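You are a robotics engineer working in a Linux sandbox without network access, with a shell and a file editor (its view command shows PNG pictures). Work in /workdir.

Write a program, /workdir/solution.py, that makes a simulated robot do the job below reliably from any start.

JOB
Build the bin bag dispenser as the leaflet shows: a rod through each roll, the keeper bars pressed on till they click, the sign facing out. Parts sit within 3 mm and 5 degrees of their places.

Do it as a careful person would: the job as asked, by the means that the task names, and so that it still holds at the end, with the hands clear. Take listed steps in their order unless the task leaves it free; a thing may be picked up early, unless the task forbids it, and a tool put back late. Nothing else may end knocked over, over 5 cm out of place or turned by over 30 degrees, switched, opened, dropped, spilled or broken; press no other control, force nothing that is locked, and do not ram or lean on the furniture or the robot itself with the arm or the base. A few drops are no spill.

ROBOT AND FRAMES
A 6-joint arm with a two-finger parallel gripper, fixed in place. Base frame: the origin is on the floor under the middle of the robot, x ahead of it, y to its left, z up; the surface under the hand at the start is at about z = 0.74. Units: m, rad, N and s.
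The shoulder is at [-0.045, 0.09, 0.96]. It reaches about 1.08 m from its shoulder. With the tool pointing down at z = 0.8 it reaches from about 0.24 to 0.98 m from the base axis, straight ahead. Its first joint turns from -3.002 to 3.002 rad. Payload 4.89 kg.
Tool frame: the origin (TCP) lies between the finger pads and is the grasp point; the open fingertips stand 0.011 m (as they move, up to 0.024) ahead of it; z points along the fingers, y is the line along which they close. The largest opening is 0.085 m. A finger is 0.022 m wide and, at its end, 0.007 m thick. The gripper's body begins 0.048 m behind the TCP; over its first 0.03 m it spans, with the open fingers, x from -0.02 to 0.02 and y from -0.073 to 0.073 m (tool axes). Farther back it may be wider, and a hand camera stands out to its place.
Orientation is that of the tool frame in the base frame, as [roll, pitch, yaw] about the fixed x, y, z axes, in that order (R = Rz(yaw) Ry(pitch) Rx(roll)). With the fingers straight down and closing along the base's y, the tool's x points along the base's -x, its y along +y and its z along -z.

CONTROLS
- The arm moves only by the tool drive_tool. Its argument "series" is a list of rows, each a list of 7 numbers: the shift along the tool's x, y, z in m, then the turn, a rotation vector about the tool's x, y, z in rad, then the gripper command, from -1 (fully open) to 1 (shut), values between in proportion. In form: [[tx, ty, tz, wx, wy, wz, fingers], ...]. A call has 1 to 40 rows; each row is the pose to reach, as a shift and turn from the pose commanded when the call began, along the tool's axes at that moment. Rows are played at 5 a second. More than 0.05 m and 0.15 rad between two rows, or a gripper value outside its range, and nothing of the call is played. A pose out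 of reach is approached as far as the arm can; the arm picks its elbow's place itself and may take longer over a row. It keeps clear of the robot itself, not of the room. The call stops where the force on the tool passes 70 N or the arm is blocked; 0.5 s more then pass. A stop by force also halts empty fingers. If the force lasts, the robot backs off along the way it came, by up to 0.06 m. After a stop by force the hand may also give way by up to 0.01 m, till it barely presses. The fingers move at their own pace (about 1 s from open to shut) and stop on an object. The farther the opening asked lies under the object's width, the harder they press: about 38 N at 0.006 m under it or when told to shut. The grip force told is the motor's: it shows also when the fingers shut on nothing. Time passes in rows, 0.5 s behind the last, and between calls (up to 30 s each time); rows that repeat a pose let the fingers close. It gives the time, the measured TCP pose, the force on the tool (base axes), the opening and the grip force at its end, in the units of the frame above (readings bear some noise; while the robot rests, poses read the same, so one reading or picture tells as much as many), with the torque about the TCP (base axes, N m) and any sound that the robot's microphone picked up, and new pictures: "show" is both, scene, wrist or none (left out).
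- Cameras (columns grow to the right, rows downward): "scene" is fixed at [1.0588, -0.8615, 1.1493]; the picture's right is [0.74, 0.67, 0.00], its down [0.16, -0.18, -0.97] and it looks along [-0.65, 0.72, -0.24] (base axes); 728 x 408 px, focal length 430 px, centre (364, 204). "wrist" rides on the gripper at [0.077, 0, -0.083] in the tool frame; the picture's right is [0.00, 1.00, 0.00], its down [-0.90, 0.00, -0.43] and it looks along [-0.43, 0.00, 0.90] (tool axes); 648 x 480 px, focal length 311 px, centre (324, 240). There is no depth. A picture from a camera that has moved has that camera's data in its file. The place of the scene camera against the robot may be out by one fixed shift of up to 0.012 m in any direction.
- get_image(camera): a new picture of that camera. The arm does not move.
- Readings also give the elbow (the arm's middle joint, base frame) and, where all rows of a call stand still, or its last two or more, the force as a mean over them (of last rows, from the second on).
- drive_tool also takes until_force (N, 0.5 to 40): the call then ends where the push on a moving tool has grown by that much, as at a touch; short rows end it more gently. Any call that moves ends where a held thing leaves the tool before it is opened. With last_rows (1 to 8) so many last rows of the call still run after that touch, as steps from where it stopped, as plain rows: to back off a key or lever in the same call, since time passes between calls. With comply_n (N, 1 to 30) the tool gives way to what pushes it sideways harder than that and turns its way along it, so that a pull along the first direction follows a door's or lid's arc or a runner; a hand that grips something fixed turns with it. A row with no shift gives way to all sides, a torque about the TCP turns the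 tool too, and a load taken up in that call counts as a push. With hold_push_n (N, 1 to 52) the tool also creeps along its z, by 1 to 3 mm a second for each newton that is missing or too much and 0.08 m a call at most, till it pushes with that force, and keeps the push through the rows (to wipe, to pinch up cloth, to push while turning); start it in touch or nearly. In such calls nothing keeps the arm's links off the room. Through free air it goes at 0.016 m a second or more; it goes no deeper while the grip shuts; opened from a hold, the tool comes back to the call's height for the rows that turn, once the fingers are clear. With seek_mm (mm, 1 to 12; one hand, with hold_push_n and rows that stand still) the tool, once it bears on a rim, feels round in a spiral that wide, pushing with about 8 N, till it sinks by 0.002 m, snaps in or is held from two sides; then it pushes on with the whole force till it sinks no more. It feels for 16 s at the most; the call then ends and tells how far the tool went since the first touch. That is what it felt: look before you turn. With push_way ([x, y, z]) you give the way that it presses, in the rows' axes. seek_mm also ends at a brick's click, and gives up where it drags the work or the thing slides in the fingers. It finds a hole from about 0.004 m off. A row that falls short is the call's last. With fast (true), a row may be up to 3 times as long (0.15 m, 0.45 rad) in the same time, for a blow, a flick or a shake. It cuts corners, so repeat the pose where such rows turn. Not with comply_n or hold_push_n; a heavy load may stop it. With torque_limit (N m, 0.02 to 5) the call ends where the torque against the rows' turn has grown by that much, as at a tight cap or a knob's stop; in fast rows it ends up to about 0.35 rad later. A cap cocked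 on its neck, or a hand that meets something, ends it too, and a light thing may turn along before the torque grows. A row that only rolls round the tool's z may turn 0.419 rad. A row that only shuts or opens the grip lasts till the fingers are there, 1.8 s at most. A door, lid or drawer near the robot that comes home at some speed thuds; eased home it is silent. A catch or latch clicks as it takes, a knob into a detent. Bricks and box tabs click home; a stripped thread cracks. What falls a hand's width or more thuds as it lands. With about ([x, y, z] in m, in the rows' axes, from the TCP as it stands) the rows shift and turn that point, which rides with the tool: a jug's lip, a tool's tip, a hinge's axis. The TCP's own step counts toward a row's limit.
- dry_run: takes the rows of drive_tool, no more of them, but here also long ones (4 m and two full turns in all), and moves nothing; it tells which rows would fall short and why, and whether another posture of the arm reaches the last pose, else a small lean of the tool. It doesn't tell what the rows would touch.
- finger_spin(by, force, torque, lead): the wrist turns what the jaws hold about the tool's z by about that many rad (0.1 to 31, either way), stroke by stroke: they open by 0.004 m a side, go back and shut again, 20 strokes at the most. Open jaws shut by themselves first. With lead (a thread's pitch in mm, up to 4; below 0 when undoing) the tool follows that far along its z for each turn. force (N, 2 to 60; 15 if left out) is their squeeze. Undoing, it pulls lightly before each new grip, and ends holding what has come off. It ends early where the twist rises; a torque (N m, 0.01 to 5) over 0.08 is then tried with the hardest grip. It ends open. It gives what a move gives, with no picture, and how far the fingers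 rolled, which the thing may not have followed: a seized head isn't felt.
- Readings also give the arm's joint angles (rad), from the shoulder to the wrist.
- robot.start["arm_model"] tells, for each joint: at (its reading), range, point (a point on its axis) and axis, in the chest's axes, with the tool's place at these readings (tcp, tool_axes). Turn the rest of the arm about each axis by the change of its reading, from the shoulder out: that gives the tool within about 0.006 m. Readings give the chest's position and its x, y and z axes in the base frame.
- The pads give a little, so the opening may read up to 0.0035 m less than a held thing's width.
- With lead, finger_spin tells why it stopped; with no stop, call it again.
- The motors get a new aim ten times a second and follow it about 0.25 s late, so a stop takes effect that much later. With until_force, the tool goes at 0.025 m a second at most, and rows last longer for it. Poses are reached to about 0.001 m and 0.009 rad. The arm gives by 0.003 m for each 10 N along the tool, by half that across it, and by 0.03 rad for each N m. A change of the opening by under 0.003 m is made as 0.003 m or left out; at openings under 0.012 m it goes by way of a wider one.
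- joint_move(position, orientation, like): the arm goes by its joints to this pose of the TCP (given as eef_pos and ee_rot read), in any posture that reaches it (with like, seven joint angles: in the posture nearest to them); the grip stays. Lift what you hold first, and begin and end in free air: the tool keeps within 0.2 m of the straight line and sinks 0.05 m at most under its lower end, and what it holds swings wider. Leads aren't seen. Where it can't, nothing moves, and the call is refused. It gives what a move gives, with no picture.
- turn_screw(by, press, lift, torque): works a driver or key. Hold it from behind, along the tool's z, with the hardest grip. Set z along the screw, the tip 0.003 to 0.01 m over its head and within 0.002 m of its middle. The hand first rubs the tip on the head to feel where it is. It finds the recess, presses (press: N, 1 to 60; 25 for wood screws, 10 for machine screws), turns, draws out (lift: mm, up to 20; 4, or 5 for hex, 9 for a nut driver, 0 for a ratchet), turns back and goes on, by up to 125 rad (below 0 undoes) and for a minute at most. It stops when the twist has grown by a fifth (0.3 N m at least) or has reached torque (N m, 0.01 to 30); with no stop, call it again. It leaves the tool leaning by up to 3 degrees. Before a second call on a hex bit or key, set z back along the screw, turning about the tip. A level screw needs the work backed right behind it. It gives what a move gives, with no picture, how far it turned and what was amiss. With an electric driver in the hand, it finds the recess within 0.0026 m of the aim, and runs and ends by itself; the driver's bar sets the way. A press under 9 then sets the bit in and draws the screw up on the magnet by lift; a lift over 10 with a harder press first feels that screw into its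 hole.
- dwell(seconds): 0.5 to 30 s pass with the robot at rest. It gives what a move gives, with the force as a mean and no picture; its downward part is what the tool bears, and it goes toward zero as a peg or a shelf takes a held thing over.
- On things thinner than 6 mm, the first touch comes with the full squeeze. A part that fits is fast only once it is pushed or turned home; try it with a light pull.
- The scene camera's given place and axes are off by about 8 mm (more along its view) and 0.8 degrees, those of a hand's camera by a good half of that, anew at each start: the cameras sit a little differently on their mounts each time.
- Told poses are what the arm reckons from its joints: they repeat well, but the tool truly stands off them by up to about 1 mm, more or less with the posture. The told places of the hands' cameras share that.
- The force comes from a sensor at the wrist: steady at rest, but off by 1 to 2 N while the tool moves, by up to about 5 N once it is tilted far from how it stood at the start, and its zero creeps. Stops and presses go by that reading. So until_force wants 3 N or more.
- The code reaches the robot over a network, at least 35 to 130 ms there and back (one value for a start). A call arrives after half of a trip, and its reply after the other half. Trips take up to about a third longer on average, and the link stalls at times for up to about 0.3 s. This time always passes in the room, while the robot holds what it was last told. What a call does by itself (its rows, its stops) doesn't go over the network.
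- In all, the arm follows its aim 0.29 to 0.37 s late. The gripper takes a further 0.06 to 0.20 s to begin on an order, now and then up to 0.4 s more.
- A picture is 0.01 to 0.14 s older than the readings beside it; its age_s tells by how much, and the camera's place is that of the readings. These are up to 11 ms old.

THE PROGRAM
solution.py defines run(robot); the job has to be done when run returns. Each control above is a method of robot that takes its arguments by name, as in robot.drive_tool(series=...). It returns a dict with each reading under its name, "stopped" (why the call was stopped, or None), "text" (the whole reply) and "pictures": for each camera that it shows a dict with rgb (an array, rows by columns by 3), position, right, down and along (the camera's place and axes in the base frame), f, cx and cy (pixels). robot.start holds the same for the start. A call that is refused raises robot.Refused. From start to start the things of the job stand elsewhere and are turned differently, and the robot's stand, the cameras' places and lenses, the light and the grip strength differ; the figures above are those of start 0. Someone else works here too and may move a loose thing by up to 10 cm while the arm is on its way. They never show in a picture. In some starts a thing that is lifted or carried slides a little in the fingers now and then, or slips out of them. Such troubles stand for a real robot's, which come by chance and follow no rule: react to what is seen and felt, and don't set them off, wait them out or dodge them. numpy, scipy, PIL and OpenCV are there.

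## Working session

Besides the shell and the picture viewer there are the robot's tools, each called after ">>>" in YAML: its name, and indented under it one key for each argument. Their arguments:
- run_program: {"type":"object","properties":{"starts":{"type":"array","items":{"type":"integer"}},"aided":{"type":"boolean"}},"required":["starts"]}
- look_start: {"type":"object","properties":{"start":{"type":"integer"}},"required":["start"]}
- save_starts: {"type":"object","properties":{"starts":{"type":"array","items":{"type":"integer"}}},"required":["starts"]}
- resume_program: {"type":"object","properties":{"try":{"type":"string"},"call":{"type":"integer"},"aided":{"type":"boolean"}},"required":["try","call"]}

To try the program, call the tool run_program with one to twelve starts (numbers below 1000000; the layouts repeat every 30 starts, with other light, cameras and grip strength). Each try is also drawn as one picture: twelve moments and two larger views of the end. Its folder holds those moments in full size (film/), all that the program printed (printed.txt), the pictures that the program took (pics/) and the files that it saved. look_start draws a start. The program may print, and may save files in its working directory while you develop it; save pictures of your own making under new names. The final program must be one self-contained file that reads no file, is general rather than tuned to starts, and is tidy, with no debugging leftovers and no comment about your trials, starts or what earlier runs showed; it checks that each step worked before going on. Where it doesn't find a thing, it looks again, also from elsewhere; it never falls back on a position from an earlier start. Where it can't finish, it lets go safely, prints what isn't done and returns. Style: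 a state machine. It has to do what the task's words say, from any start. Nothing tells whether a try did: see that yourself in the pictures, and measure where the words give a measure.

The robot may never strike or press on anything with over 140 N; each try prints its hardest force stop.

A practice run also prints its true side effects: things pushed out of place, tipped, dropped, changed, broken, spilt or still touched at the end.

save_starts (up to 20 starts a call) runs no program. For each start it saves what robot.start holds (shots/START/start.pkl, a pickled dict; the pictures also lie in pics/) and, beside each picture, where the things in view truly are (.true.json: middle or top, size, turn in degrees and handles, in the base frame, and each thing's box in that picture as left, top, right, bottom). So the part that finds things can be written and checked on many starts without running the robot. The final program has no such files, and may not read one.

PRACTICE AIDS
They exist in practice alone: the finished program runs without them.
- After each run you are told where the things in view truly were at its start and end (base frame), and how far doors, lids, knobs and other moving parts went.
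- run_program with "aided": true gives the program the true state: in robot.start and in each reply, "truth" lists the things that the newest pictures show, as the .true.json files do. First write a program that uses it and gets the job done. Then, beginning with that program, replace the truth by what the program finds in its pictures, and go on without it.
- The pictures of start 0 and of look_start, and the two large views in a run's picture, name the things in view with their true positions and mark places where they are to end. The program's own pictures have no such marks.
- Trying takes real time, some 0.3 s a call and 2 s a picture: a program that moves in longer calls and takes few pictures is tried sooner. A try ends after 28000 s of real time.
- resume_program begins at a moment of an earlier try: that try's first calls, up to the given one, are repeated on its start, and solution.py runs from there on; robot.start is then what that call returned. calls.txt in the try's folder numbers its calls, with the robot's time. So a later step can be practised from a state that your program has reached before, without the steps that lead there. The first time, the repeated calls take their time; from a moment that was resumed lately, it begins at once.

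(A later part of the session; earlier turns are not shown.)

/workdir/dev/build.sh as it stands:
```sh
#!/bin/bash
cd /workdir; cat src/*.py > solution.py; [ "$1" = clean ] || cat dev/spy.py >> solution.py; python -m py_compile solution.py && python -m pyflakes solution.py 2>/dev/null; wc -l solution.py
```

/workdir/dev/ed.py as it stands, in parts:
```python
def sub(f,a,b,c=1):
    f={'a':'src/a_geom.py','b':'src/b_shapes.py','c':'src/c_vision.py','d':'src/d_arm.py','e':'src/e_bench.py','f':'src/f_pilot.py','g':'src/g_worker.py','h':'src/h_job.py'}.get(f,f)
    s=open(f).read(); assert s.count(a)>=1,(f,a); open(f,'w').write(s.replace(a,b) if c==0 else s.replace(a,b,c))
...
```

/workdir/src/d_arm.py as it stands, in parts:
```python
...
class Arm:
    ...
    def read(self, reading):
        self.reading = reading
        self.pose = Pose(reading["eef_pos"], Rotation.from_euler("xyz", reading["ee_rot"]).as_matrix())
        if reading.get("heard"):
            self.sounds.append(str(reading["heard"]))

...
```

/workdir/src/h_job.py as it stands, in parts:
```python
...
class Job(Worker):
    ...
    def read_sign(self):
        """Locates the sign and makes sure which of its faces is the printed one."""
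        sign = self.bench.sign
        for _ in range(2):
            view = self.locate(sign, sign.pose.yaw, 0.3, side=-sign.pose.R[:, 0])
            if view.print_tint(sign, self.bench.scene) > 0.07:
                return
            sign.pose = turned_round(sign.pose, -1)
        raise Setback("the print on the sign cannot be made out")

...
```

```bash
cd /workdir && cat src/c_vision.py
```

```text
# ---------------------------------------------------------------- seeing

def between(value, lo, hi, soft):
    return np.clip((value - lo) / soft + 0.5, 0, 1) * np.clip((hi - value) / soft + 0.5, 0, 1)


def told_pose(picture):
    axes = np.column_stack([picture[k] for k in ("right", "down", "along")])
    return Pose(picture["position"], Rotation.from_matrix(axes).as_matrix())


class Camera:
    """The hand camera: its lens, how it really sits against its told place, and the table's grey in it."""

    def __init__(self, picture, tool):
        self.mount, self.error = tool.inv() @ told_pose(picture), Pose()
        self.f, self.centre = picture["f"], vec(picture["cx"], picture["cy"]) - 0.5
        self.size = np.shape(picture["rgb"])[:2]
        self.grey = None
        self.mask_margin = 20

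    def project(self, local):
        depth = np.maximum(local[..., 2], 1e-3)
        return local[..., :2] / depth[..., None] * self.f + self.centre, depth

    def beside_hand(self, opening):
        """The pixels that the hand leaves free."""
        hand = np.zeros(self.size, np.uint8)
        for solid in hand_shape(round(opening * 1000)).solids[:5]:
            pixels, _ = self.project((self.mount @ self.error).inv() @ solid.corners)
            cv2.fillConvexPoly(hand, cv2.convexHull(np.clip(pixels, -4000, 4000).round().astype(np.int32)), 1)
        clear = 1 - cv2.dilate(hand, np.ones((2 * self.mask_margin + 1,) * 2, np.uint8))
        clear[:4] = clear[-4:] = clear[:, :4] = clear[:, -4:] = 0
        return clear

    def learn_grey(self, pictures):
        """Takes the commonest tint among the lighter pixels for that of the table."""
        pixels = np.vstack([cv2.blur(np.asarray(p["rgb"], np.float32), (3, 3))[:self.size[0] // 2:4, ::4].reshape(-1, 3)
                            for p in pictures]) + 1
        light = pixels.mean(1)
        pixels = pixels[light > 0.6 * np.percentile(light, 85)]
        tint = np.log(pixels[:, [0, 2]] / pixels[:, 1:2])
        counts, a, b = np.histogram2d(*tint.T, bins=60, range=[(-0.3, 0.3), (-0.4, 0.2)])
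        i, j = np.unravel_index(cv2.GaussianBlur(counts, (0, 0), 1.5).argmax(), counts.shape)
        off = np.linalg.norm(tint - (a[i] + 0.005, b[j] + 0.005), axis=1)
        self.grey = np.median(pixels[off < 0.04], axis=0).astype(np.float32)


class Edges:
    """Outline points of a part, and for each the edges that the picture shows along its outward normal."""

    def __init__(self, view, part, scene, reach):
        self.view, self.reach = view, reach
        self.points, self.pixels, along, self.across, change, either, self.crease = view.outline(part, scene)
        way = view.project(self.points + 1e-3 * part.pose.R[:, 1])[0] - self.pixels
        self.endwise = np.abs((way * self.across).sum(1)) > 0.6 * np.linalg.norm(way, axis=1)
        self.weight = np.where(either & ~self.crease, 0.5, 1)
        steps = np.arange(-reach - 1.0, reach + 1.01, 0.5)
        line = self.pixels[:, None] + steps[None, :, None] * self.across[:, None]
        profile = sum(view.sample(view.rgb, line + s * along[:, None]) for s in (-1, 0, 1)) / 3
        slope = ((profile[:, 2:] - profile[:, :-2]) * change[:, None]).sum(2)
        slope[either] = np.abs(slope[either])
        a, b, c = slope[:, :-2], slope[:, 1:-1], slope[:, 2:]
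        self.strength = np.where((b >= a) & (b > c), b, 0)
        self.shifts = steps[2:-2] + 0.25 * ((a - c) / np.minimum(a - 2 * b + c, -1e-6)).clip(-1, 1)

    @staticmethod
    def sureness(strength):
        return np.clip((strength - 0.02) / 0.04, 0, 1)

    def strongest(self):
        """How far out each point's strongest edge is, and how surely it is seen."""
        merit = self.strength * (1 - 0.5 * (self.shifts / self.reach) ** 2)
        pick = np.arange(len(merit)), merit.argmax(1)
        return self.shifts[pick], self.sureness(merit[pick]) * self.weight

    def merits(self):
        """How much each edge counts; a point's weaker edges count for a little less than its strongest."""
        relative = self.strength / (self.strength.max(1, keepdims=True) + 1e-9)
        return self.sureness(self.strength) * (0.4 + 0.6 * relative) * self.weight[:, None]

    def support(self, points):
        """For each set of moved outline points, the share of side points plus that of end points that lie on edges."""
        bump = np.exp(-0.5 * (np.arange(-5, 6) / 2.0) ** 2)
        hits = np.zeros((len(self.points), self.strength.shape[1] + 12))
        for k, height in enumerate(bump):
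            band = hits[:, 1 + k:1 + k + self.strength.shape[1]]
            np.maximum(band, height * self.sureness(self.strength), out=band)
        hits -= cv2.blur(hits, (25, 1))
        shift = ((self.view.project(points)[0] - self.pixels) * self.across).sum(-1)
        column = np.clip(np.round(2 * (shift + self.reach)).astype(int) + 6, 0, hits.shape[1] - 1)
        share = np.where(self.endwise, 1 / max(self.endwise.sum(), 3), 1 / max((~self.endwise).sum(), 8))
        return hits[np.arange(len(self.points)), column] @ share


class View:
    """One picture of the hand camera."""

    def __init__(self, picture, opening, camera):
        self.told, self.camera, self.opening = told_pose(picture), camera, opening
        self.rgb = cv2.GaussianBlur(np.asarray(picture["rgb"], np.float32), (0, 0), 0.7) / camera.grey
        self.clear = camera.beside_hand(opening)
        self.maps = {}

    @property
    def pose(self):
        return self.told @ self.camera.error

    @classmethod
    def of_fingers(cls, shots, camera):
        """What stays the same in pictures taken at one opening, as a view in the tool frame."""
        picture, opening = shots[0]
        view = cls({**picture, "rgb": np.median([p["rgb"] for p, _ in shots], axis=0)}, opening, camera)
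        view.told, view.clear = camera.mount, np.ones_like(view.clear)
        return view

    def project(self, points):
        return self.camera.project(self.pose.inv() @ points)

    def rays(self, pixels):
        local = np.column_stack([(pixels - self.camera.centre) / self.camera.f, np.ones(len(pixels))])
        return (local / np.linalg.norm(local, axis=1, keepdims=True)) @ self.pose.R.T

    def likeness(self, paint):
        """How much each pixel looks like this paint, from 0 to 1."""
        if not self.maps:
            r, g, b = (cv2.GaussianBlur(self.rgb, (0, 0), 0.7) + 0.03).transpose(2, 0, 1)
            light, red, blue = (r + g + b) / 3, np.log(r / g), np.log(b / g)
            grey = between(red, -0.12, 0.14, 0.08) * between(blue, -0.22, 0.15, 0.1)
            self.maps = {
                PALE: grey * between(light, 0.6, 9, 0.15),
                WHITE: grey * between(light, 0.7, 9, 0.2),
                BOARD: grey * between(light, 1.12, 9, 0.2),
                STEEL: grey,
                SLATE: between(light, 0.04, 0.78, 0.1) * between(red, -0.4, 0.03, 0.08) * between(blue, -0.05, 0.38, 0.08),
                WOOD: between(light, 0.08, 1.3, 0.05) * between(red, 0.17, 0.6, 0.08) * between(blue, -1.2, -0.22, 0.1),
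                ORANGE: between(light, 0.25, 9, 0.1) * between(red, 0.52, 9, 0.14) * between(blue, -9, -0.2, 0.1),
                BLUE: between(red, -9, -0.2, 0.1) * between(blue, 0.32, 9, 0.12),
                GREEN: between(red, -9, -0.25, 0.1) * between(blue, -9, -0.2, 0.1),
                BLACK: between(light, -1, 0.5, 0.15) * between(red, -0.15, 0.18, 0.1) * between(blue, -0.2, 0.2, 0.1),
                BORE: between(light, -1, 0.45, 0.15) * between(red, -0.1, 9, 0.1)}
        return self.maps[paint]

    @staticmethod
    def sample(image, pixels):
        """Values of an image at pixels given as rows of points."""
        if not pixels.size:
            return np.zeros(pixels.shape[:2] + image.shape[2:])
        pixels = pixels.astype(np.float32)
        return cv2.remap(image, pixels[..., 0], pixels[..., 1], cv2.INTER_LINEAR)

    def shows(self, pixels):
        return self.sample(self.clear, pixels[None])[0] > 0

    def outline(self, part, scene):
        """Edge points of a part at which this view should show a change of paint or, from close by, of shade.

        Creases and bare steel may be lighter on either side, so their edges count either way.
        """
        shape, pose, eye = part.shape, part.pose, self.pose.p
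        sight = pose.inv() @ eye - shape.points
        front1, front2 = (shape.face1 * sight).sum(1) > 0, (shape.face2 * sight).sum(1) > 0
        close = (np.linalg.norm(sight, axis=1) < 0.2) & (part.width > 0)
        index = np.flatnonzero(np.where(close | (shape.paints != shape.paints[0]), front1 | front2, front1 != front2))
        points = pose @ shape.points[index]
        pixels, depth = self.project(points)
        along = self.project(points + 1e-3 * shape.tangents[index] @ pose.R.T)[0] - pixels
        stretch = np.linalg.norm(along, axis=1) + 1e-9
        along /= stretch[:, None]
        keep = (depth > 0.03) & (stretch > 0.1e-3 * self.camera.f / depth) & self.shows(pixels)
        index, points, pixels, along = (a[keep] for a in (index, points, pixels, along))
        across = along[:, ::-1] * (1, -1)
        distance = np.linalg.norm(points - eye, axis=1)
        (d1, p1, n1), (d2, p2, n2) = (cast(scene, eye, self.rays(pixels + s * across)) for s in (-0.8, 0.8))
        own = shape.paints[index]
        crease = close[index] & (p1 == p2) & ((n1 * n2).sum(1) < 0.85) & (np.abs(along[:, 0]) > 0.9)
        first = np.where(crease, np.abs(d1 - distance) < np.abs(d2 - distance), p1 == own)
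        keep = ((p1 != p2) | crease) & (p1 != PRINT) & (p2 != PRINT) & (np.where(first, p1, p2) == own)
        keep &= np.abs(np.where(first, d1, d2) - distance) < 0.03
        keep &= np.where(first, d2, d1) > distance - 0.003
        change = COLOURS[p2] - COLOURS[p1]
        either = crease | (np.minimum(p1, p2) <= PALE) & (np.maximum(p1, p2) == STEEL)
        change -= change.mean(1, keepdims=True) * np.maximum(BY_TINT[p1], BY_TINT[p2])[:, None]
        change[either] = 1.0
        size = np.linalg.norm(change, axis=1)
        keep &= size > 0.1
        outward = np.where(first, 1.0, -1.0)[:, None]
        return (points[keep], pixels[keep], along[keep], (across * outward)[keep],
                (change * outward)[keep] / size[keep, None], either[keep], crease[keep])

    def surface(self, part, scene):
        """A grid of the pixels in which the part should show, with its paint there."""
        corners, _ = self.project(part.pose @ part.shape.corners)
        lo, hi = np.clip([corners.min(0), corners.max(0)], 0, self.camera.size[::-1])
        pixels = np.mgrid[lo[0]:hi[0]:3.0, lo[1]:hi[1]:3.0].reshape(2, -1).T
        pixels = pixels[self.shows(pixels)]
        depth, paint, _ = cast([part], self.pose.p, self.rays(pixels))
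        pixels, depth, paint = (a[paint != NOTHING] for a in (pixels, depth, paint))
        keep = cast([p for p in scene if p is not part], self.pose.p, self.rays(pixels))[0] > depth
        return pixels[keep], paint[keep]

    def colours(self, part, scene):
        """For pixels in which the part should show a telling paint, how much they look like it."""
        return [self.likeness(k)[int(v), int(u)] for (u, v), k in zip(*self.surface(part, scene))
                if k not in (PALE, PRINT)]

    def print_tint(self, part, scene):
        """How blue or green the picture is where the part's print should show."""
        pixels, paints = self.surface(part, scene)
        r, g, b = (self.sample(self.rgb, pixels[None, paints == PRINT])[0] + 0.03).T
        return np.log(np.maximum(g, b) / r).clip(0).sum() / max(len(r), 20)


class Freedom:
    """The motions open to a part, and how far each is expected to go.

    `spread` has six entries: shifts along, then turns about, the axes of `frame`.
    """

    def __init__(self, part, spread, frame=None):
        self.part, self.spread = part, np.array(spread, float)
        self.offset = part.pose.inv() @ (frame or part.pose)
        self.free = np.flatnonzero(self.spread)
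        self.moved = np.zeros(6)

    def rates(self, points, pull):
        frame = self.part.pose @ self.offset
        return np.hstack([pull @ frame.R, np.cross(points - frame.p, pull) @ frame.R])[:, self.free]

    def step(self, values):
        change = np.zeros(6)
        change[self.free] = values
        self.moved += change
        self.part.local = self.part.local @ self.offset @ Pose(change[:3], turn(change[3:])) @ self.offset.inv()


WIDE, NARROW, FINE = (9, 7, 5, 4, 3, 2.5), (5, 4, 3, 2.5), (2, 2)


def settle(rates, shifts, merits, spread, gone, change, scales):
    """Robust least squares in which each point follows the one of its edges that suits it best.

    Returns how well the points then lie on edges, and the change of the unknowns.
    """
    rows = np.arange(len(rates))
    for scale in scales:
        weights = merits / (1 + ((shifts - (rates @ change)[:, None]) / scale) ** 2)
        pick = rows, weights.argmax(1)
        normal = (rates.T * weights[pick]) @ rates + np.diag(spread ** -2)
        change = np.linalg.solve(normal, rates.T @ (weights[pick] * shifts[pick]) - gone / spread ** 2)
    return weights[pick].sum() - 0.5 * (((gone + change) / spread) ** 2).sum(), change


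def fit(views, scene, freedoms, reaches=NARROW, calibrate=False, fingers=None):
    """Moves parts (and, to calibrate, the camera on its mount) till their outlines lie on seen edges.

    `fingers` is a view in the tool frame whose finger pads then tie the camera to the hand.
    """
    camera = views[0].camera
    ends = np.cumsum([0] + [len(f.free) for f in freedoms])
    swell, mount = [0.3], [0.005, 0.005, 0.008, 0.008, 0.008, 0.008]
    spread = np.concatenate([f.spread[f.free] for f in freedoms] + [swell] + [mount] * calibrate)
    sights = [(view, part, scene, 1) for view, part in product(views, scene)
              if any(part.goes_with(freedom.part) for freedom in freedoms)]
    if fingers:
        pads = Part("pads", pads_shape(fingers.opening))
        sights.append((fingers, pads, [pads], 20))
    for reach in reaches:
        blocks = []
        for view, part, around, weight in sights:
            edges = Edges(view, part, around, reach)
            local = view.pose.inv() @ edges.points
            slant = -(edges.across * local[:, :2]).sum(1) / local[:, 2]
            pull = np.column_stack([edges.across, slant]) * camera.f / local[:, 2:]
            rates = np.zeros((len(local), len(spread)))
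            for k, freedom in enumerate(freedoms):
                if part.goes_with(freedom.part):
                    rates[:, ends[k]:ends[k + 1]] = freedom.rates(edges.points, pull @ view.pose.R.T)
                    rates[:, ends[-1]] = ~edges.crease
            if calibrate:
                rates[:, -6:] = np.column_stack([-pull, -np.cross(local, pull)])
            shift, trust = edges.strongest()
            blocks.append((rates, shift[:, None], weight * trust[:, None], edges.shifts, weight * edges.merits()))
        rates, strongest, trust, shifts, merits = (np.concatenate(b) for b in zip(*blocks))
        spread[ends[-1]] = min(0.3, (0.5 * trust.sum() + 1e-9) ** -0.5)
        gone, still = np.zeros(len(spread)), np.zeros(len(spread))
        gone[:ends[-1]] = np.concatenate([f.moved[f.free] for f in freedoms])
        _, change = settle(rates, strongest, trust, spread, gone, still, reach / np.array([1, 2, 4, 6, 6]))
        if reach <= NARROW[0]:
            tries = [settle(rates, shifts, merits, spread, gone, start, (1.2, 0.8, 0.6, 0.6)) for start in (still, change)]
            _, change = max(tries, key=lambda result: result[0])
        for k, freedom in enumerate(freedoms):
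            freedom.step(change[ends[k]:ends[k + 1]])
        if calibrate:
            camera.error = camera.error @ Pose(change[-6:-3], turn(change[-3:]))


def align(view, scene, part, frame, shifts, turns):
    """Tries every pair of a shift and a turn (in the axes of `frame`) on a part, and makes the likeliest one."""
    edges = Edges(view, part, scene, 45)
    local, best = frame.inv() @ edges.points, (-math.inf, Pose())
    for rotvec in turns:
        merit = edges.support(frame @ (local @ turn(rotvec).T + shifts[:, None]))
        merit -= 20 * np.linalg.norm(shifts, axis=1) + np.linalg.norm(rotvec)
        if merit.max() > best[0]:
            best = merit.max(), Pose(shifts[merit.argmax()], turn(rotvec))
    part.pose = frame @ best[1] @ frame.inv() @ part.pose


Evidence = namedtuple("Evidence", "sides ends colour")


def evidence(views, scene, *parts, slack=1.3):
    """The shares of the parts' side edges, end edges and surface that the views bear out."""
    hits, endwise, colours = [], [], []
    for view, part in product(views, parts):
        edges = Edges(view, part, scene, slack + 1.7)
        shift, trust = edges.strongest()
        hits.append((trust > 0.2) & (np.abs(shift) < slack))
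        endwise.append(edges.endwise)
        colours += view.colours(part, scene)
    hits, endwise = np.concatenate(hits), np.concatenate(endwise)
    sides = hits[~endwise] if (~endwise).sum() >= 8 else hits
    return Evidence(sides.sum() / max(len(sides), 8), hits[endwise].sum() / max(endwise.sum(), 3),
                    sum(colours) / max(len(colours), 10))


def search(views, parts, centre, reach, yaws, count):
    """Where on the table the parts, moved as one, match the pictures' colours best.

    Returns motions that map present poses to found ones, the best first.
    """
    cell = 0.004
    frame = flat(*parts[0].centre[:2], 0, parts[0].pose.yaw)
    corners = frame.inv() @ np.vstack([p.pose @ p.shape.corners for p in parts])
    size = int(np.linalg.norm(corners[:, :2], axis=1).max() / cell) + 4
    line = np.arange(-size, size + 0.1, 0.5) * cell
    spots = np.stack(np.meshgrid(line, line, [2.0]), -1).reshape(-1, 3)
    depth, paint, _ = cast(parts, frame @ spots, np.tile(-UP, (len(spots), 1)))
    away, nearest = distance_transform_edt((paint == NOTHING).reshape(len(line), -1), return_indices=True)
    spots[:, 2] = 2.0 - depth.reshape(away.shape)[tuple(nearest)].ravel()
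    rim = ((away > 2) & (away < 7)).ravel()
    use = ((paint != NOTHING) | rim) & (paint != STEEL) & (paint != PRINT)
    spots, paint = spots[use], paint[use]
    zone = (spots[:, 1] > corners[:, 1].max() - 0.015) * 1 - (spots[:, 1] < corners[:, 1].min() + 0.015)
    telling = set(paint) - {NOTHING, PALE, WHITE, BORE}
    unlike = {view: 1 - np.max([view.likeness(k) for k in telling], axis=0) for view in views}

    line = np.arange(-size - int(reach / cell), size + int(reach / cell) + 1) * cell
    ground = np.stack(np.meshgrid(line + centre[0], line + centre[1]), -1)
    tier, layers = np.round(spots[:, 2] / max(0.01, np.ptp(spots[:, 2]) / 8)), []
    for kind, height in sorted(set(zip(paint, tier))):
        members = (paint == kind) & (tier == height)
        if members.sum() < 9:
            continue
        plane = np.dstack([ground, np.full(ground.shape[:2], spots[members, 2].mean())])
        total, seen = 0.08, 0.2
        for view in views:
            alike = view.likeness(kind) if kind != NOTHING else unlike[view]
            pixels, _ = view.project(plane)
            clear = view.sample(view.clear, pixels)
            total, seen = total + view.sample(alike, pixels) * clear, seen + clear
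        layers += [((kind, z), spots[members & (zone == z), :2], (total / seen).astype(np.float32))
                   for z in (-1, 0, 1) if (members & (zone == z)).sum() > 8]

    best, best_yaw = 0.0, 0.0
    for yaw in yaws:
        sums, counts = {}, Counter()
        for key, members, image in layers:
            cells = np.round(members @ turn(UP * yaw)[:2, :2].T / cell).astype(int).clip(-size, size) + size
            stamp = np.zeros((2 * size + 1, 2 * size + 1), np.float32)
            np.add.at(stamp, (cells[:, 1], cells[:, 0]), 1)
            sums[key] = sums.get(key, 0) + cv2.matchTemplate(image, stamp, cv2.TM_CCORR)
            counts[key] += len(members)
        score = np.mean([np.log(np.maximum(sums[k] / counts[k], 0) + 0.03) for k in sums], axis=0) + 10
        best_yaw, best = np.where(score > best, yaw, best_yaw), np.maximum(score, best)

    found = []
    for _ in range(count):
        i, j = np.unravel_index(best.argmax(), best.shape)
        found.append(flat(*ground[i + size, j + size], 0, best_yaw[i, j]) @ frame.inv())
        best[max(i - 6, 0):i + 7, max(j - 6, 0):j + 7] = 0
    return found
```

```bash
cd /workdir && cat src/d_arm.py src/e_bench.py
```

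```text
# ---------------------------------------------------------------- the arm

class Setback(Exception):
    """A step did not work as it should."""


class Kinematics:
    """The arm in its elbow-up posture: what it reaches, and where its links are then."""

    UPPER, FORE, SIDE, WRIST, TOOL = 0.425, 0.392, 0.134, 0.1, 0.242
    LINK_RADIUS = 0.06
    MAST = (-0.17, -0.16)
    ROLL_LIMIT = 2.99

    def __init__(self, start):
        self.origin = vec(*start["chest position"]) + (0.06, 0.0, 0.0)

    def solve(self, pose):
        """Returns the last joint's angle, the reach to spare and the joints from the elbow on."""
        z = pose.R[:, 2]
        wrist = pose.p - self.TOOL * z - self.origin
        swing = heading_of(wrist) - math.asin(min(1.0, self.SIDE / max(math.hypot(*wrist[:2]), 1e-6)))
        out, side = level(swing), level(swing + math.pi / 2)
        link = unit(np.cross(z, side))
        roll = math.atan2(np.cross(-link, pose.R[:, 0]) @ z, -link @ pose.R[:, 0])
        fore_end = wrist - self.WRIST * link - self.SIDE * side
        reach = np.linalg.norm(fore_end)
        lift = math.atan2(fore_end[2], fore_end @ out) + math.acos(
            min(1.0, (reach ** 2 + self.UPPER ** 2 - self.FORE ** 2) / (2 * reach * self.UPPER)))
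        elbow = self.UPPER * (out * math.cos(lift) + UP * math.sin(lift))
        spare = min(self.UPPER + self.FORE - 0.006 - reach, reach - 0.135, fore_end @ out - 0.08,
                    0.92 - abs(z @ side), math.dist(elbow[:2], self.MAST) - 0.135, (self.ROLL_LIMIT - abs(roll)) / 8)
        joints = [elbow, fore_end, wrist - self.WRIST * link, wrist, wrist + 0.06 * z]
        return roll, spare, np.array(joints) + self.origin

    def spare(self, pose):
        return self.solve(pose)[1]

    def links(self, pose):
        joints = self.solve(pose)[2]
        return np.linspace(joints[:-1], joints[1:], 9).reshape(-1, 3)

    def with_roll(self, p, z, roll):
        """The pose at `p` that points along `z` with the last joint at `roll`."""
        x = unit(np.cross(level(heading_of(p) + math.pi / 2), z) + 1e-9)
        pose = Pose(p, np.column_stack([x, np.cross(z, x), z]))
        return pose @ Pose(R=turn(UP * (roll - self.solve(pose)[0])))

    def drawn_in(self, pose):
        """The pose shifted level, towards the middle of the arm's range, till the arm reaches it with ease."""
        wrist = pose.p - self.TOOL * pose.R[:, 2] - self.origin
        way = level(heading_of(wrist)) * np.sign(0.5 - math.hypot(*wrist[:2]))
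        roll = np.clip(self.solve(pose)[0], 0.06 - self.ROLL_LIMIT, self.ROLL_LIMIT - 0.06)
        for distance in np.arange(0, 0.3, 0.01):
            drawn = self.with_roll(pose.p + way * distance, pose.R[:, 2], roll) if distance else pose
            if self.spare(drawn) > 0.006:
                return drawn
        return pose

    def sweep(self, a, b):
        """A way from a to b that swings round the arm's foot and turns the last joint within its range."""
        def polar(pose):
            wrist = pose.p - self.TOOL * pose.R[:, 2] - self.origin
            azimuth = heading_of(wrist)
            return np.r_[azimuth, math.hypot(*wrist[:2]), pose.p[2], self.solve(pose)[0],
                         turn(-UP * azimuth) @ pose.R[:, 2]]

        first, last = polar(a), polar(b)

        def way(s):
            azimuth, radius, height, roll, *z = first + s * (last - first)
            z = turn(UP * azimuth) @ unit(z)
            return self.with_roll(np.r_[(self.origin + level(azimuth) * radius + self.TOOL * z)[:2], height], z, roll)

        return way


def straight(a, b):
    swing = rotvec_of(a.R.T @ b.R)
    return lambda s: Pose(a.p + s * (b.p - a.p), a.R @ turn(s * swing))


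def distances(a, b):
    return np.linalg.norm(b.p - a.p), np.linalg.norm(rotvec_of(a.R.T @ b.R))


def steps(way, length=0.04):
    """Poses along a way, after its start, near enough to each other to be rows."""
    count = 1
    while True:
        poses = [way(k / count) for k in range(count + 1)]
        excess = (np.array([distances(a, b) for a, b in zip(poses, poses[1:])]) / (length, 0.14)).max()
        if excess <= 1 or count > 200:
            return poses[1:]
        count = math.ceil(count * min(excess, 8))


class Arm:
    """Drives the tool through poses given in the base frame; `aim` is the pose that was last commanded."""

    FULL_OPENING = 0.085

    def __init__(self, robot):
        self.robot, self.sounds = robot, []
        self.read(robot.start)
        self.aim, self.asked = self.pose, self.opening

    def read(self, reading):
        self.reading = reading
        self.pose = Pose(reading["eef_pos"], Rotation.from_euler("xyz", reading["ee_rot"]).as_matrix())
        if reading.get("heard"):
            self.sounds.append(str(reading["heard"]))

    @property
    def opening(self):
        return self.reading["opening"]

    @property
    def force(self):
        return vec(*self.reading["ft_force"])

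    def picture(self):
        return (self.reading.get("pictures") or {}).get("wrist") or \
            self.robot.get_image(camera="wrist")["pictures"]["wrist"]

    def play(self, poses, **options):
        """One call; tells whether all of its rows were played."""
        fingers = float(np.clip(1 - 2 * self.asked / self.FULL_OPENING, -1, 1))
        rows = [[*q.p.tolist(), *rotvec_of(q.R).tolist(), fingers] for q in (self.aim.inv() @ p for p in poses)]
        held = self.opening if self.asked == 0 and self.reading["gripper_force"] > 10 else 0.0
        try:
            self.read(self.robot.drive_tool(series=rows, **options))
        except self.robot.Refused as refusal:
            raise Setback(f"a move was refused ({refusal})") from refusal
        arrived = not self.reading["stopped"] and not any(key.startswith("out of reach") for key in self.reading)
        if arrived:
            self.aim = straight(poses[-1], self.pose)(0.25 if np.linalg.norm(self.force) < 3 else 0.0)
        else:
            line = [straight(a, b)(s) for a, b in zip([self.aim] + poses, poses) for s in np.linspace(0, 1, 21)]
            self.aim = min(line, key=lambda pose: np.dot(distances(pose, self.pose), (1, 0.05)))
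            if distances(self.aim, self.pose)[0] > 0.005:
                self.aim = self.pose
        if held > 0.002 and self.opening < 0.4 * held:
            raise Setback("the part has slipped out of the fingers")
        return arrived

    def grip(self, opening):
        self.asked = opening
        self.play([self.aim])

    def follow(self, poses, rest=2, **options):
        poses = poses + poses[-1:] * rest
        return all(self.play(poses[first:first + 40], **options) for first in range(0, len(poses), 40))

    def move(self, goal, length=0.02, **options):
        if not self.follow(steps(straight(self.aim, goal), length), **options):
            raise Setback("the arm was held up on its way")

    def feel(self, goal, force, length=0.004):
        """Goes slowly towards the pose; tells whether it got there without meeting that force."""
        return self.follow(steps(straight(self.aim, goal), length), rest=0, until_force=force)


# ---------------------------------------------------------------- the things on the table

ON_TABLE = (0.01, 0.01, 0, 0, 0, 0.1)
IN_SLOT = (0.0003, 0.006, 0, 0, 0.03, 0.003)
IN_CRADLE = (0.001, 0.008, 0, 0, 0, 0.01)
LENGTHWISE = (0, 0.008, 0, 0, 0, 0)
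IN_HAND = (0.004, 0.0004, 0.004, 0.004, 0.04, 0.004)

STANDING = Pose((0, 0, ROLL_HALF), turn((-math.pi / 2, 0, 0)))


class Bench:
    """What is known of the things on the table."""

    def __init__(self):
        self.table = Part("table", None, local=flat(0, 0, TABLE_Z))
        self.hand = Part("hand", None)
        self.base = Part("base", base_shape(), self.table)
        self.rack = Part("plate rack", rack_shape(), self.table)
        self.rest = Part("rod rest", rest_shape(), self.table)
        self.leaflet = Part("leaflet", leaflet_shape(), self.table)
        self.plates = [Part("side plate", plate_shape(), self.rack, flat(x, 0, RACK_FLOOR), 0.006)
                       for x in (-RACK_PITCH, 0)]
        self.sign = Part("sign", sign_shape(), self.rack, flat(RACK_PITCH, 0, RACK_FLOOR), 0.004)
        self.rods = [Part("rod", rod_shape(), self.rest, flat(x, 0, REST_ROD_Z), 2 * ROD_R)
                     for x in (-REST_PITCH, 0, REST_PITCH)]
        self.rolls = [Part(f"{name} roll", roll_shape(paint), self.table, STANDING, 2 * ROLL_R)
                      for name, paint in (("blue", BLUE), ("green", GREEN), ("black", BLACK))]
        self.keepers = [Part("keeper bar", keeper_shape(), self.table, width=0.016) for _ in range(2)]
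        self.parts = [self.base, self.rack, self.rest, self.leaflet, *self.rolls, *self.keepers,
                      *self.plates, self.sign, *self.rods]
        for part in self.parts:
            part.lost = part.carrier is self.table

    @property
    def scene(self):
        return [part for part in self.parts if part.known]

    def group(self, part):
        """The part and all that it carries."""
        return [part] + [p for p in self.parts if p is not part and p.goes_with(part) and not p.lost]

    def root(self, part):
        """The thing on the table, or in the hand, that carries the part."""
        return part if part.carrier in (self.table, self.hand) else self.root(part.carrier)

    def freedom(self, part):
        if part.carrier is self.hand:
            return Freedom(part, IN_HAND, self.hand.pose)
        if part.carrier is self.table:
            return Freedom(part, ON_TABLE, Pose(part.centre))
        if part.round:
            return Freedom(part, LENGTHWISE if part in self.rods else IN_CRADLE, upright(part.pose))
        return Freedom(part, IN_SLOT)

    def refine(self, views, part, reaches=NARROW):
        """Fits the part together with what carries it and what that carries."""
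        fit(views, self.scene, [self.freedom(p) for p in self.group(self.root(part))], reaches)

    def confirm(self, views, part):
        """Tells whether the views show the part about where it is thought to be, and if so takes its place from them."""
        group = self.group(self.root(part))
        before = [p.local for p in group]
        for reaches in (NARROW, WIDE):
            self.refine(views, part, reaches)
            if self.borne_out(views, part):
                return True
            for p, local in zip(group, before):
                p.local = local
        return False

    def confirm_held(self, view, part, leeway=1):
        """The same for the held part, which may have slid and swung between the pads."""
        def refined():
            self.refine([view], part, FINE)
            seen = evidence([view], self.scene, part)
            return (seen.sides + seen.ends if seen.ends > 0.3 and seen.colour > 0.5 else 0.0), part.local

        before = part.local
        merit, local = refined()
        if merit < 1.7:
            part.local = before
            shifts = np.array(list(product(np.arange(-12, 12.1, 0.5), (-0.4, 0, 0.4), np.arange(-6, 12.1)))) / 1000
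            for scale in (leeway, leeway / 4):
                align(view, self.scene, part, self.hand.pose, shifts * scale,
                      np.outer(np.arange(-12, 13) * 0.015 * scale, EYE[1]))
            merit, local = max((1.1 * merit, local), refined(), key=lambda result: result[0])
        part.local = local if merit else before
        return merit > 0

    def confirm_as_one(self, view, thing):
        """The same for a thing on the table and all on it, taken as one piece."""
        before = thing.local
        for reaches in (NARROW, WIDE):
            fit([view], self.scene, [self.freedom(thing)], reaches)
            seen = evidence([view], self.scene, *self.group(thing), slack=2.0)
            if seen.sides > 0.5 and seen.ends > 0.3:
                return True
            thing.local = before
        return False

    def borne_out(self, views, part):
        seen = evidence(views, self.scene, part, slack=3.5 if part in self.rods else 1.3)
        return seen.sides > 0.45 and seen.ends > 0.3 and seen.colour > 0.5

    def gone(self, view):
        """The things on the table that the view shows not to be where they were."""
        scene = self.scene
        colours = {p: view.colours(p, scene) for p in scene if p.carrier is self.table and p is not self.leaflet}
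        return [part for part, values in colours.items() if len(values) > 60 and np.mean(values) < 0.35]

    def lose(self, part):
        """Notes that a part has to be looked for."""
        if part.carrier is self.hand:
            part.put_on(self.table, part.pose.moved(UP * (TABLE_Z + 0.03 - part.centre[2])))
        else:
            part.berths = [(part.carrier, part.local)]
        part.lost = True

    def calibrate(self, views, reaches, fingers=None):
        freedoms = [self.freedom(part) for part in self.scene]
        fit(views, self.scene, [Freedom(self.table, (0, 0, 0.0005, 0, 0, 0))] + freedoms, reaches, True, fingers)

    def merit(self, views, scene, parts, slack=1.3):
        return np.mean([np.prod(evidence(views, scene, p, slack=max(slack, 3.0 * (p in self.rods)))) ** (1 / 3) for p in parts])

    def find(self, views, part, centre, reach, slack=1.3):
        """Searches the views for a thing on the table; tells whether they show it."""
        group, start = self.group(part), part.pose
        others = [p for p in self.scene if p not in group]
        round_about = abs(start.R[2, 1]) > 0.9
        yaws = [0.0] if round_about else np.radians(np.arange(0, 360, 4))
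        best = None, 0.0
        for rank, motion in enumerate(search(views, group, centre, reach, yaws, 16)):
            if rank >= 2 and best[1] > 0.72:
                break
            part.pose = motion @ start
            if any(part.gap(other, 0.0) < -0.006 for other in others):
                continue
            fit(views, others + group, [self.freedom(part)], WIDE)
            if any(part.gap(other, 0.0) < -0.006 for other in others):
                continue
            merit = self.merit(views, others + group, group, slack)
            if merit > best[1]:
                best = part.pose, merit
        part.lost = best[1] < 0.55
        part.pose = start if part.lost else best[0]
        return not part.lost

    def find_in_berths(self, views, part, centre, reach):
        """The same for a part that is back where it was or was to go, if shifted."""
        last, group = (part.carrier, part.local), self.group(part)
        best = last, 0.7
        for carrier, local in part.berths:
            part.carrier, part.local = carrier, local
            if carrier is self.table:
                if self.find(views, part, centre, reach):
                    return True
                continue
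            for shift in np.arange(-1, 1.01, 1 / 16) * 0.128 if carrier in self.rolls else np.arange(-0.04, 0.041, 0.008):
                part.local = local @ Pose((0, shift, 0))
                fit(views, self.scene + group, [self.freedom(part)], WIDE[::2] + FINE)
                merit = self.merit(views, self.scene + group, [part]) * carrier.known
                best = max(best, ((carrier, part.local), merit), key=lambda result: result[1])
        part.carrier, part.local = best[0]
        part.lost = best[0] is last
        return not part.lost

    def find_fallen(self, views, part, centre, reach):
        return False
```

```bash
cd /workdir && cat src/f_pilot.py dev/spy.py dev/lg dev/ed.py dev/rp.py
```

```text
# ---------------------------------------------------------------- getting about

def straddle(frame, along, depth, width, way, lean=0.0, tilt=0.0):
    """A tool pose across a long part, the fingertips `depth` past a point of the frame's y axis.

    The hand faces along `way` times that axis, leans along it and tilts about it.
    """
    R = frame.R @ turn((0, tilt, 0)) @ hand_axes(way * math.pi / 2, lean)
    return Pose(frame @ (0, along, 0) + R[:, 2] * (depth - tips_ahead(width)), R)


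def raised(pose, height):
    """The pose drawn back upwards, in the plane between the fingers."""
    closing = pose.R[:, 1]
    return pose.moved(height * unit(UP - closing * closing[2]))


def cheapest(options, trouble):
    """Of (cost, choice) pairs, the least sum of cost and trouble, with its choice."""
    best = math.inf, None
    for cost, choice in sorted(options, key=lambda option: option[0]):
        if cost >= best[0]:
            break
        best = min(best, (cost + trouble(choice), choice), key=lambda option: option[0])
    return best


class Pilot:
    """Chooses and drives ways for the hand that keep it, and what it holds, clear of the known things."""

    CRUISE = 0.185       # on long ways nothing hangs lower than this over the table

    def __init__(self, robot, bench):
        self.arm, self.bench, self.kinematics = Arm(robot), bench, Kinematics(robot.start)
        self.camera = Camera(self.arm.picture(), self.arm.pose)
        self.track()

    def track(self, pose=None):
        """Puts the model of the hand where the hand is, or at a pose that is being weighed."""
        self.bench.hand.pose = pose or self.arm.pose

    def look(self):
        view = View(self.arm.picture(), self.arm.opening, self.camera)
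        self.arm.pose = view.told @ self.camera.mount.inv()
        self.track()
        return view

    def room(self, pose, opening, limit, ignore=(), floor=0.0):
        """The clearance of the arm, the hand and its load at this pose, as far as it is under `limit`."""
        hand, radius = self.bench.hand, self.kinematics.LINK_RADIUS
        hand.shape = hand_shape(round(opening * 1000))
        self.track(pose)
        scene = [p for p in self.bench.scene if p not in ignore]
        moving, links = [hand] + [p for p in scene if p.goes_with(hand)], self.kinematics.links(pose)
        lowest = min(links[:, 2].min() - radius, *((p.pose @ p.shape.corners)[:, 2].min() for p in moving))
        room = min(limit, lowest - self.bench.table.pose.p[2] - floor)
        for thing in scene:
            if room > -0.002 and thing not in moving:
                room = min(thing.shape.gap(thing.pose.inv() @ links, room + radius) - radius,
                           *(p.gap(thing, room) for p in moving))
        self.track()
        return room

    def trouble(self, poses, opening, ignore=()):
        """How awkward these poses are: 0 where they are roomy and easy to reach, infinite where they cannot be."""
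        spare = min(self.kinematics.spare(pose) for pose in poses)
        room = 0.008
        for pose in poses:
            if spare < 0 or (room := self.room(pose, opening, room, ignore)) < -0.001:
                return math.inf
        return 2 * max(0.0, 1 - spare / 0.025) + 5 * (1 - room / 0.008) ** 2

    def route(self, goal, opening):
        """Poses along the first clear way to the goal: the direct one if it is near, else up, across and down."""
        here, kin = self.arm.aim, self.kinematics
        spare = min(0.0, kin.spare(here), kin.spare(goal)) - 0.004
        rises = [None] * int(distances(here, goal)[0] < 0.2) + [0.2, 0.24, 0.29, 0.35, 0.42]
        for margin, rise in product((0.01, 0.002), rises):
            tight = [min(margin, self.room(pose, opening, 0.02) - 0.002) for pose in (here, goal)]
            if rise is None:
                legs = [(kin.sweep(here, goal), min(tight), 0.0)]
            else:
                tops = [max(p.p[2], TABLE_Z + rise) for p in (here, goal)]
                up, down = ([kin.drawn_in(p.at_height(z)) for z in (min(p.p[2] + 0.05, top), top)]
                            for p, top in zip((here, goal), tops))
                legs = [(straight(here, up[0]), tight[0], 0.0), (straight(*up), tight[0], 0.0),
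                        (kin.sweep(up[1], down[1]), margin + 0.002, self.CRUISE - 0.012),
                        (straight(down[1], down[0]), tight[1], 0.0), (straight(down[0], goal), tight[1], 0.0)]
            if all(kin.spare(pose) > spare and self.room(pose, opening, need, floor=floor) >= need - 1e-9
                   for way, need, floor in legs for pose in steps(way, 0.02)):
                return [pose for way, _, _ in legs if sum(distances(way(0), way(1))) > 1e-4 for pose in steps(way)]
        return None

    def travel(self, goal, opening=None):
        """Goes to a pose in free air, changing the opening of an empty hand on the way."""
        if opening is not None:
            self.arm.asked = opening
        route = self.route(goal, max(self.arm.opening, self.arm.asked))
        if route is None:
            raise Setback("there is no clear way for the hand")
        if not self.arm.follow(route or [goal]):
            raise Setback("the arm was held up on its way")
        self.track()

    def aimed_at(self, point, distance, heading, lean):
        """The tool pose that shows the point in the part of the picture that the fingers leave free."""
        R = hand_axes(heading, lean)
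        eye = point - distance * R @ self.camera.mount.R @ unit((0, -0.3, 1))
        return Pose(eye - R @ self.camera.mount.p, R)

    def viewpoints(self, part, distance, heading, side=None):
        """Poses from which the part can be seen, the best first.

        `heading` is the way to face if possible, and `side` a direction from the part in which the eye has to be.
        """
        opening = self.arm.opening if self.load else Arm.FULL_OPENING
        clear, ranked = self.camera.beside_hand(opening), []
        points = part.pose @ part.shape.probes[::max(1, len(part.shape.probes) // 60)]
        for swing, lean in product(np.radians(np.arange(-180, 180, 30)), (-0.75, -0.15, 0.05, 0.25, 0.45)):
            pose = self.aimed_at(part.centre, distance, heading + swing, lean)
            eye = pose @ self.camera.mount @ self.camera.error
            if side is not None and unit(eye.p - part.centre) @ side < 0.5:
                continue
            if self.kinematics.spare(pose) < 0.01 or self.room(pose, opening, 0.03) < 0.025:
                continue
            lengths = np.linalg.norm(points - eye.p, axis=1)
            self.track(pose)
            hidden = cast([p for p in self.bench.scene if not p.goes_with(part)], eye.p,
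                          (points - eye.p) / lengths[:, None])[0] < lengths - 0.02
            self.track()
            seen = View.sample(clear, self.camera.project(eye.inv() @ points)[0][None])[0] * ~hidden
            ranked.append((4 * seen.mean() - 0.4 * abs(swing) - abs(lean + 0.1), heading + swing, pose))
        chosen = []
        for _, facing, pose in sorted(ranked, key=lambda entry: -entry[0]):
            if all(abs(wrap(facing - other)) > 1.0 for other, _ in chosen):
                chosen.append((facing, pose))
        return [pose for _, pose in chosen]

    def look_from(self, pose):
        self.travel(pose, None if self.load else Arm.FULL_OPENING)
        return self.look()

    @property
    def load(self):
        return next((part for part in self.bench.parts if part.carrier is self.bench.hand), None)

    @property
    def heading(self):
        return heading_of(-self.arm.pose.R[:, 0])


# ================================================================ development spy (not part of the program)
import pickle, sys, time, traceback
_NAMES={'base':'dispenser base','leaflet':'dispenser leaflet','sign':'colour sign','blue roll':'blue bag roll','green roll':'green bag roll','black roll':'black bag roll'}
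class Spy:
    def __init__(s,robot):
        s.r=robot; s.start=robot.start; s.Refused=robot.Refused; s.n=0; s.rec=[]; s.out=open('log.txt','w'); s.truth=robot.start.get('truth') or []; s.t=0; s.pics=0; s.models=[]
        s.keep('start',{},robot.start)
    def keep(s,name,kw,l):
        m={k:v for k,v in l.items() if k not in('pictures','text')}
        if l.get('pictures'):
            m['pictures']={c:dict(p,rgb=cv2.imencode('.png',np.asarray(p['rgb']))[1]) for c,p in l['pictures'].items() if c=='wrist'}; s.truth=l.get('truth') or []; s.pics+=1
        s.rec.append((name,kw,m))
    def say(s,*a): print(*a,file=s.out); s.out.flush()
    def __getattr__(s,name):
        def call(**kw):
            l=getattr(s.r,name)(**kw); s.n+=1; s.keep(name,kw,l); s.t=l.get('t',s.t)
            if name=='drive_tool':
                odd=[k[:12]+':'+str(v)[:70] for k,v in l.items() if k.startswith(('out of','heard'))]+(['STOP '+l['stopped'][:60]] if l['stopped'] else [])
                s.say(f"    .{s.n} t={l['t']} {len(kw['series'])}r {kw.get('until_force','')} {l['eef_pos']} F{l['ft_force']} o={l['opening']}",*odd)
            return l
        return call
    def error(s,part):
        ts=[t for t in s.truth if t['name']==_NAMES.get(part.name,part.name)]
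        if not ts: return ''
        c=part.pose@(0,0.0965,0.1325) if part.name=='leaflet' else part.centre
        t=min(ts,key=lambda t:np.linalg.norm(c-t['centre']))
        return 'err %s tilt %s'%((part.pose.R.T@(c-t['centre'])*1000).round(1).tolist(),t['tilt'])
def dump_state(j):
    b=j.bench; cam=j.pilot.camera; al=[b.table,b.hand]+b.parts
    return dict(parts=[(p.local.p.tolist(),p.local.R.tolist(),al.index(p.carrier) if p.carrier else None,p.lost) for p in al],
        cam=(cam.error.p.tolist(),cam.error.R.tolist(),None if cam.grey is None else cam.grey.tolist(),cam.mask_margin),done=[al.index(p) for p in j.done],surveyed=j.surveyed,berths=[[(al.index(c),q.p.tolist(),q.R.tolist()) for c,q in p.berths] for p in al],asked=j.arm.asked)
def load_state(j,s):
    b=j.bench; cam=j.pilot.camera; al=[b.table,b.hand]+b.parts
    for p,(q,R,c,lost) in zip(al,s['parts']): p.local=Pose(q,R); p.carrier=None if c is None else al[c]; p.lost=lost
    for p,bs in zip(al,s.get('berths',[])): p.berths=[(al[c],Pose(q,R)) for c,q,R in bs]
    cam.error=Pose(*s['cam'][:2]); cam.grey=np.float32(s['cam'][2]); cam.mask_margin=s['cam'][3]; j.done={al[i] for i in s['done']}; j.surveyed=s['surveyed']; j.arm.asked=s['asked']
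RESUME=None
_run=run
def run(robot):
    spy=Spy(robot); job=[]
    def snap(tag):
        b=job[0].bench; cam=job[0].pilot.camera
        spy.models.append((spy.n,tag,dump_state(job[0])))
    def wrap_(cls,name,show):
        f=getattr(cls,name)
        def g(self,*a,**k):
            r=f(self,*a,**k); show(self,r,*a,**k); return r
        setattr(cls,name,g)
    def ev(b,views,p): return '%d/%d/%d'%tuple(100*np.array(evidence(views,b.scene,p))[:3])
    def on_borne(b,r,views,p): spy.say(f'  seen#{spy.n}',p.name,bool(r),ev(b,views,p),spy.error(p)); snap('seen '+p.name)
    def on_one(b,r,v,p): spy.say(f'  one#{spy.n}',p.name,bool(r),np.round(evidence([v],b.scene,*b.group(p)),2).tolist(),spy.error(p)); snap('one '+p.name)
    def on_find(b,r,views,p,*a,**k): spy.say(f'  find#{spy.n}',p.name,r,ev(b,views,p) if r else '',p.centre.round(3)); snap('find '+p.name)
    def on_cal(b,r,views,*a,**k): c=views[0].camera.error; spy.say('  cal',(c.p*1000).round(1),(rotvec_of(c.R)*1000).round(1),b.table.pose.p[2].round(4)); snap('cal')
    wrap_(Bench,'borne_out',on_borne); wrap_(Bench,'confirm_as_one',on_one); wrap_(Bench,'find',on_find); wrap_(Bench,'calibrate',on_cal)
    wrap_(Bench,'find_in_berths',lambda b,r,v,p,*a: (spy.say(f'  berth#{spy.n}',p.name,r,p.carrier.name,spy.error(p)),snap('berth')))
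    wrap_(Bench,'find_fallen',lambda b,r,v,p,*a: (spy.say(f'  fallen#{spy.n}',p.name,r,p.carrier.name,p.centre.round(3),p.pose.R[2].round(2),spy.error(p)),snap('fallen')))
    wrap_(View,'print_tint',lambda v,r,*a: spy.say('  tint %.2f'%r))
    wrap_(Job,'pushed_along',lambda j,r,*a: spy.say('  pushed',r))
    wrap_(Bench,'gone',lambda b,r,v: r and spy.say('  gone',[p.name for p in r]))
    wrap_(Job,'next_state',lambda j,r: (spy.say('==',r.name,spy.n,'t',spy.t,'cpu %.0f'%time.process_time()),snap('== '+r.name)))
    wrap_(Job,'seated',lambda j,r,p,pl,v: (spy.say('  seated',r,'%d/%d/%d'%tuple(100*np.array(evidence([v],j.bench.scene,p,slack=2.0))[:3]),spy.error(p)),snap('seated')))
    def on_load(j,r,v):
        p=j.pilot.load; spy.say(f'  load#{spy.n}',p.name,ev(j.bench,[v],p),(p.local@p.shape.middle*1000).round(1).tolist(),'pitch %.1f'%math.degrees(math.asin(p.local.R[2,1])),'slope %.1f'%math.degrees(math.asin(p.pose.R[2,1])),spy.error(p)); snap('load')
    wrap_(Job,'measure_load',on_load)
    init=Job.__init__
    def init2(self,r):
        job.append(self); init(self,r)
        if RESUME: load_state(self,RESUME); self.pilot.track()
    Job.__init__=init2
    si=Setback.__init__
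    def si2(self,*a): spy.say('!!',*a); snap('setback'); si(self,*a)
    Setback.__init__=si2
    try: _run(spy)
    except BaseException:
        spy.say(traceback.format_exc()); print(traceback.format_exc()[-600:])
    finally:
        pickle.dump((spy.rec,spy.models),open('rec.pkl','wb'))
#!/bin/bash
# dev/lg RUN_START [from-call] [to-call] : short log
r=${1%_*}; s=${1#*_}; [ "$r" = "$1" ] && s='*'
d=$(ls -d /workdir/runs/$(printf %03d $r)_start$s); awk -v n=${2:-0} -v m=${3:-99999} '{ if (match($0,/^    \.[0-9]+/)) c=substr($0,6,RLENGTH-5)+0; if (c>=n && c<=m) print }' $d/log.txt | ( [ -n "$ALL" ] && cat || grep -vP '^    \.[0-9]* t=[0-9.]* [0-9]*r  .*o=[0-9.]*$' ) | sed 's/STOP stopped in row \([0-9]*\): the force on the tool changed.*/TOUCH \1/' | cut -c1-170
def sub(f,a,b,c=1):
    f={'a':'src/a_geom.py','b':'src/b_shapes.py','c':'src/c_vision.py','d':'src/d_arm.py','e':'src/e_bench.py','f':'src/f_pilot.py','g':'src/g_worker.py','h':'src/h_job.py'}.get(f,f)
    s=open(f).read(); assert s.count(a)>=1,(f,a); open(f,'w').write(s.replace(a,b) if c==0 else s.replace(a,b,c))
def cut(f,a,b,new):
    f={'a':'src/a_geom.py','b':'src/b_shapes.py','c':'src/c_vision.py','d':'src/d_arm.py','e':'src/e_bench.py','f':'src/f_pilot.py','g':'src/g_worker.py','h':'src/h_job.py'}.get(f,f)
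    s=open(f).read(); i=s.index(a); k=s.index(b,i+1) if b else len(s); open(f,'w').write(s[:i]+new+s[k:])
"""offline: restore a Job at a snapshot of a run"""
import glob
exec(open('dev/lib.py').read())
_s=open('dev/spy.py').read(); exec(_s[:_s.index('RESUME=None')])
def rundir(r):
    a=str(r).split('_'); return glob.glob(f'runs/{int(a[0]):03d}_start'+(a[1] if len(a)>1 else '*'))[0]
def dec(l):
    l=dict(l)
    if l.get('pictures'): l['pictures']={c:dict(p,rgb=cv2.imdecode(p['rgb'],1)) if np.ndim(p['rgb'])<3 else p for c,p in l['pictures'].items()}
    return l
class Stop(Exception): pass
class Fake:
    class Refused(Exception): pass
    def __init__(s,rec,n=0): s.rec=rec; s.start=dec(rec[0][2]); s.n=n; s.live=False
    def __getattr__(s,name):
        def call(**kw):
            if not s.live or s.n+1>=len(s.rec) or s.rec[s.n+1][0]!=name: raise Stop((s.n,name))
            s.n+=1; return dec(s.rec[s.n][2])
        return call
class Run:
    def __init__(s,r): s.dir=rundir(r); s.rec,s.models=pickle.load(open(s.dir+'/rec.pkl','rb'))
    def snap(s,n,tag=''):
        c=[m for m in s.models if m[0]<=n and tag in m[1]]
        return c[-1]
    def job(s,n,tag=''):
        m=s.snap(n,tag); f=Fake(s.rec,n); j=Job(f); load_state(j,m[2])
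        k=n
        while 'eef_pos' not in s.rec[k][2]: k-=1
        j.arm.read(dec(s.rec[k][2]))
        if s.rec[n][2].get('pictures'): j.arm.pose=told_pose(s.rec[n][2]['pictures']['wrist'])@j.pilot.camera.mount.inv()
        j.arm.aim=j.arm.pose; j.pilot.track(); return j
    def view(s,n,j):
        k=n
        while 'opening' not in s.rec[k][2]: k-=1
        return View(dec(s.rec[n][2])['pictures']['wrist'],s.rec[k][2]['opening'],j.pilot.camera)
    def show(s,ns,scale=1,tag='',crop=None):
        ims=[]
        for n in ns:
            j=s.job(n,tag); im=draw(s.view(n,j),j.bench.scene,scale=scale)
            if crop: im=im[crop[1]*scale:crop[3]*scale,crop[0]*scale:crop[2]*scale].copy()
            cv2.putText(im,str(n),(5,18),0,0.6,(0,255,255),2); ims.append(im)
        return ims
def save(ims,cols=2,path='v/a.png'):
    while len(ims)%cols and len(ims)>cols: ims=ims+[ims[0]*0]
    cv2.imwrite(path,np.vstack([np.hstack(ims[i:i+cols]) for i in range(0,len(ims),cols)]))
if __name__=='__main__' and len(sys.argv)>2 and sys.argv[0].endswith('rp.py'):
    save(Run(sys.argv[1]).show([int(a) for a in sys.argv[2:]],scale=2 if len(sys.argv)==3 else 1))
```

```bash
cd /workdir && python - <<'E'
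exec(open('dev/ed.py').read())
sub('h',"self.bench.scene) > 0.07","self.bench.scene) > 0.04")
E
dev/build.sh; rm -rf /tmp/src_019; cp -r src /tmp/src_019
```

```text
1979 solution.py
```

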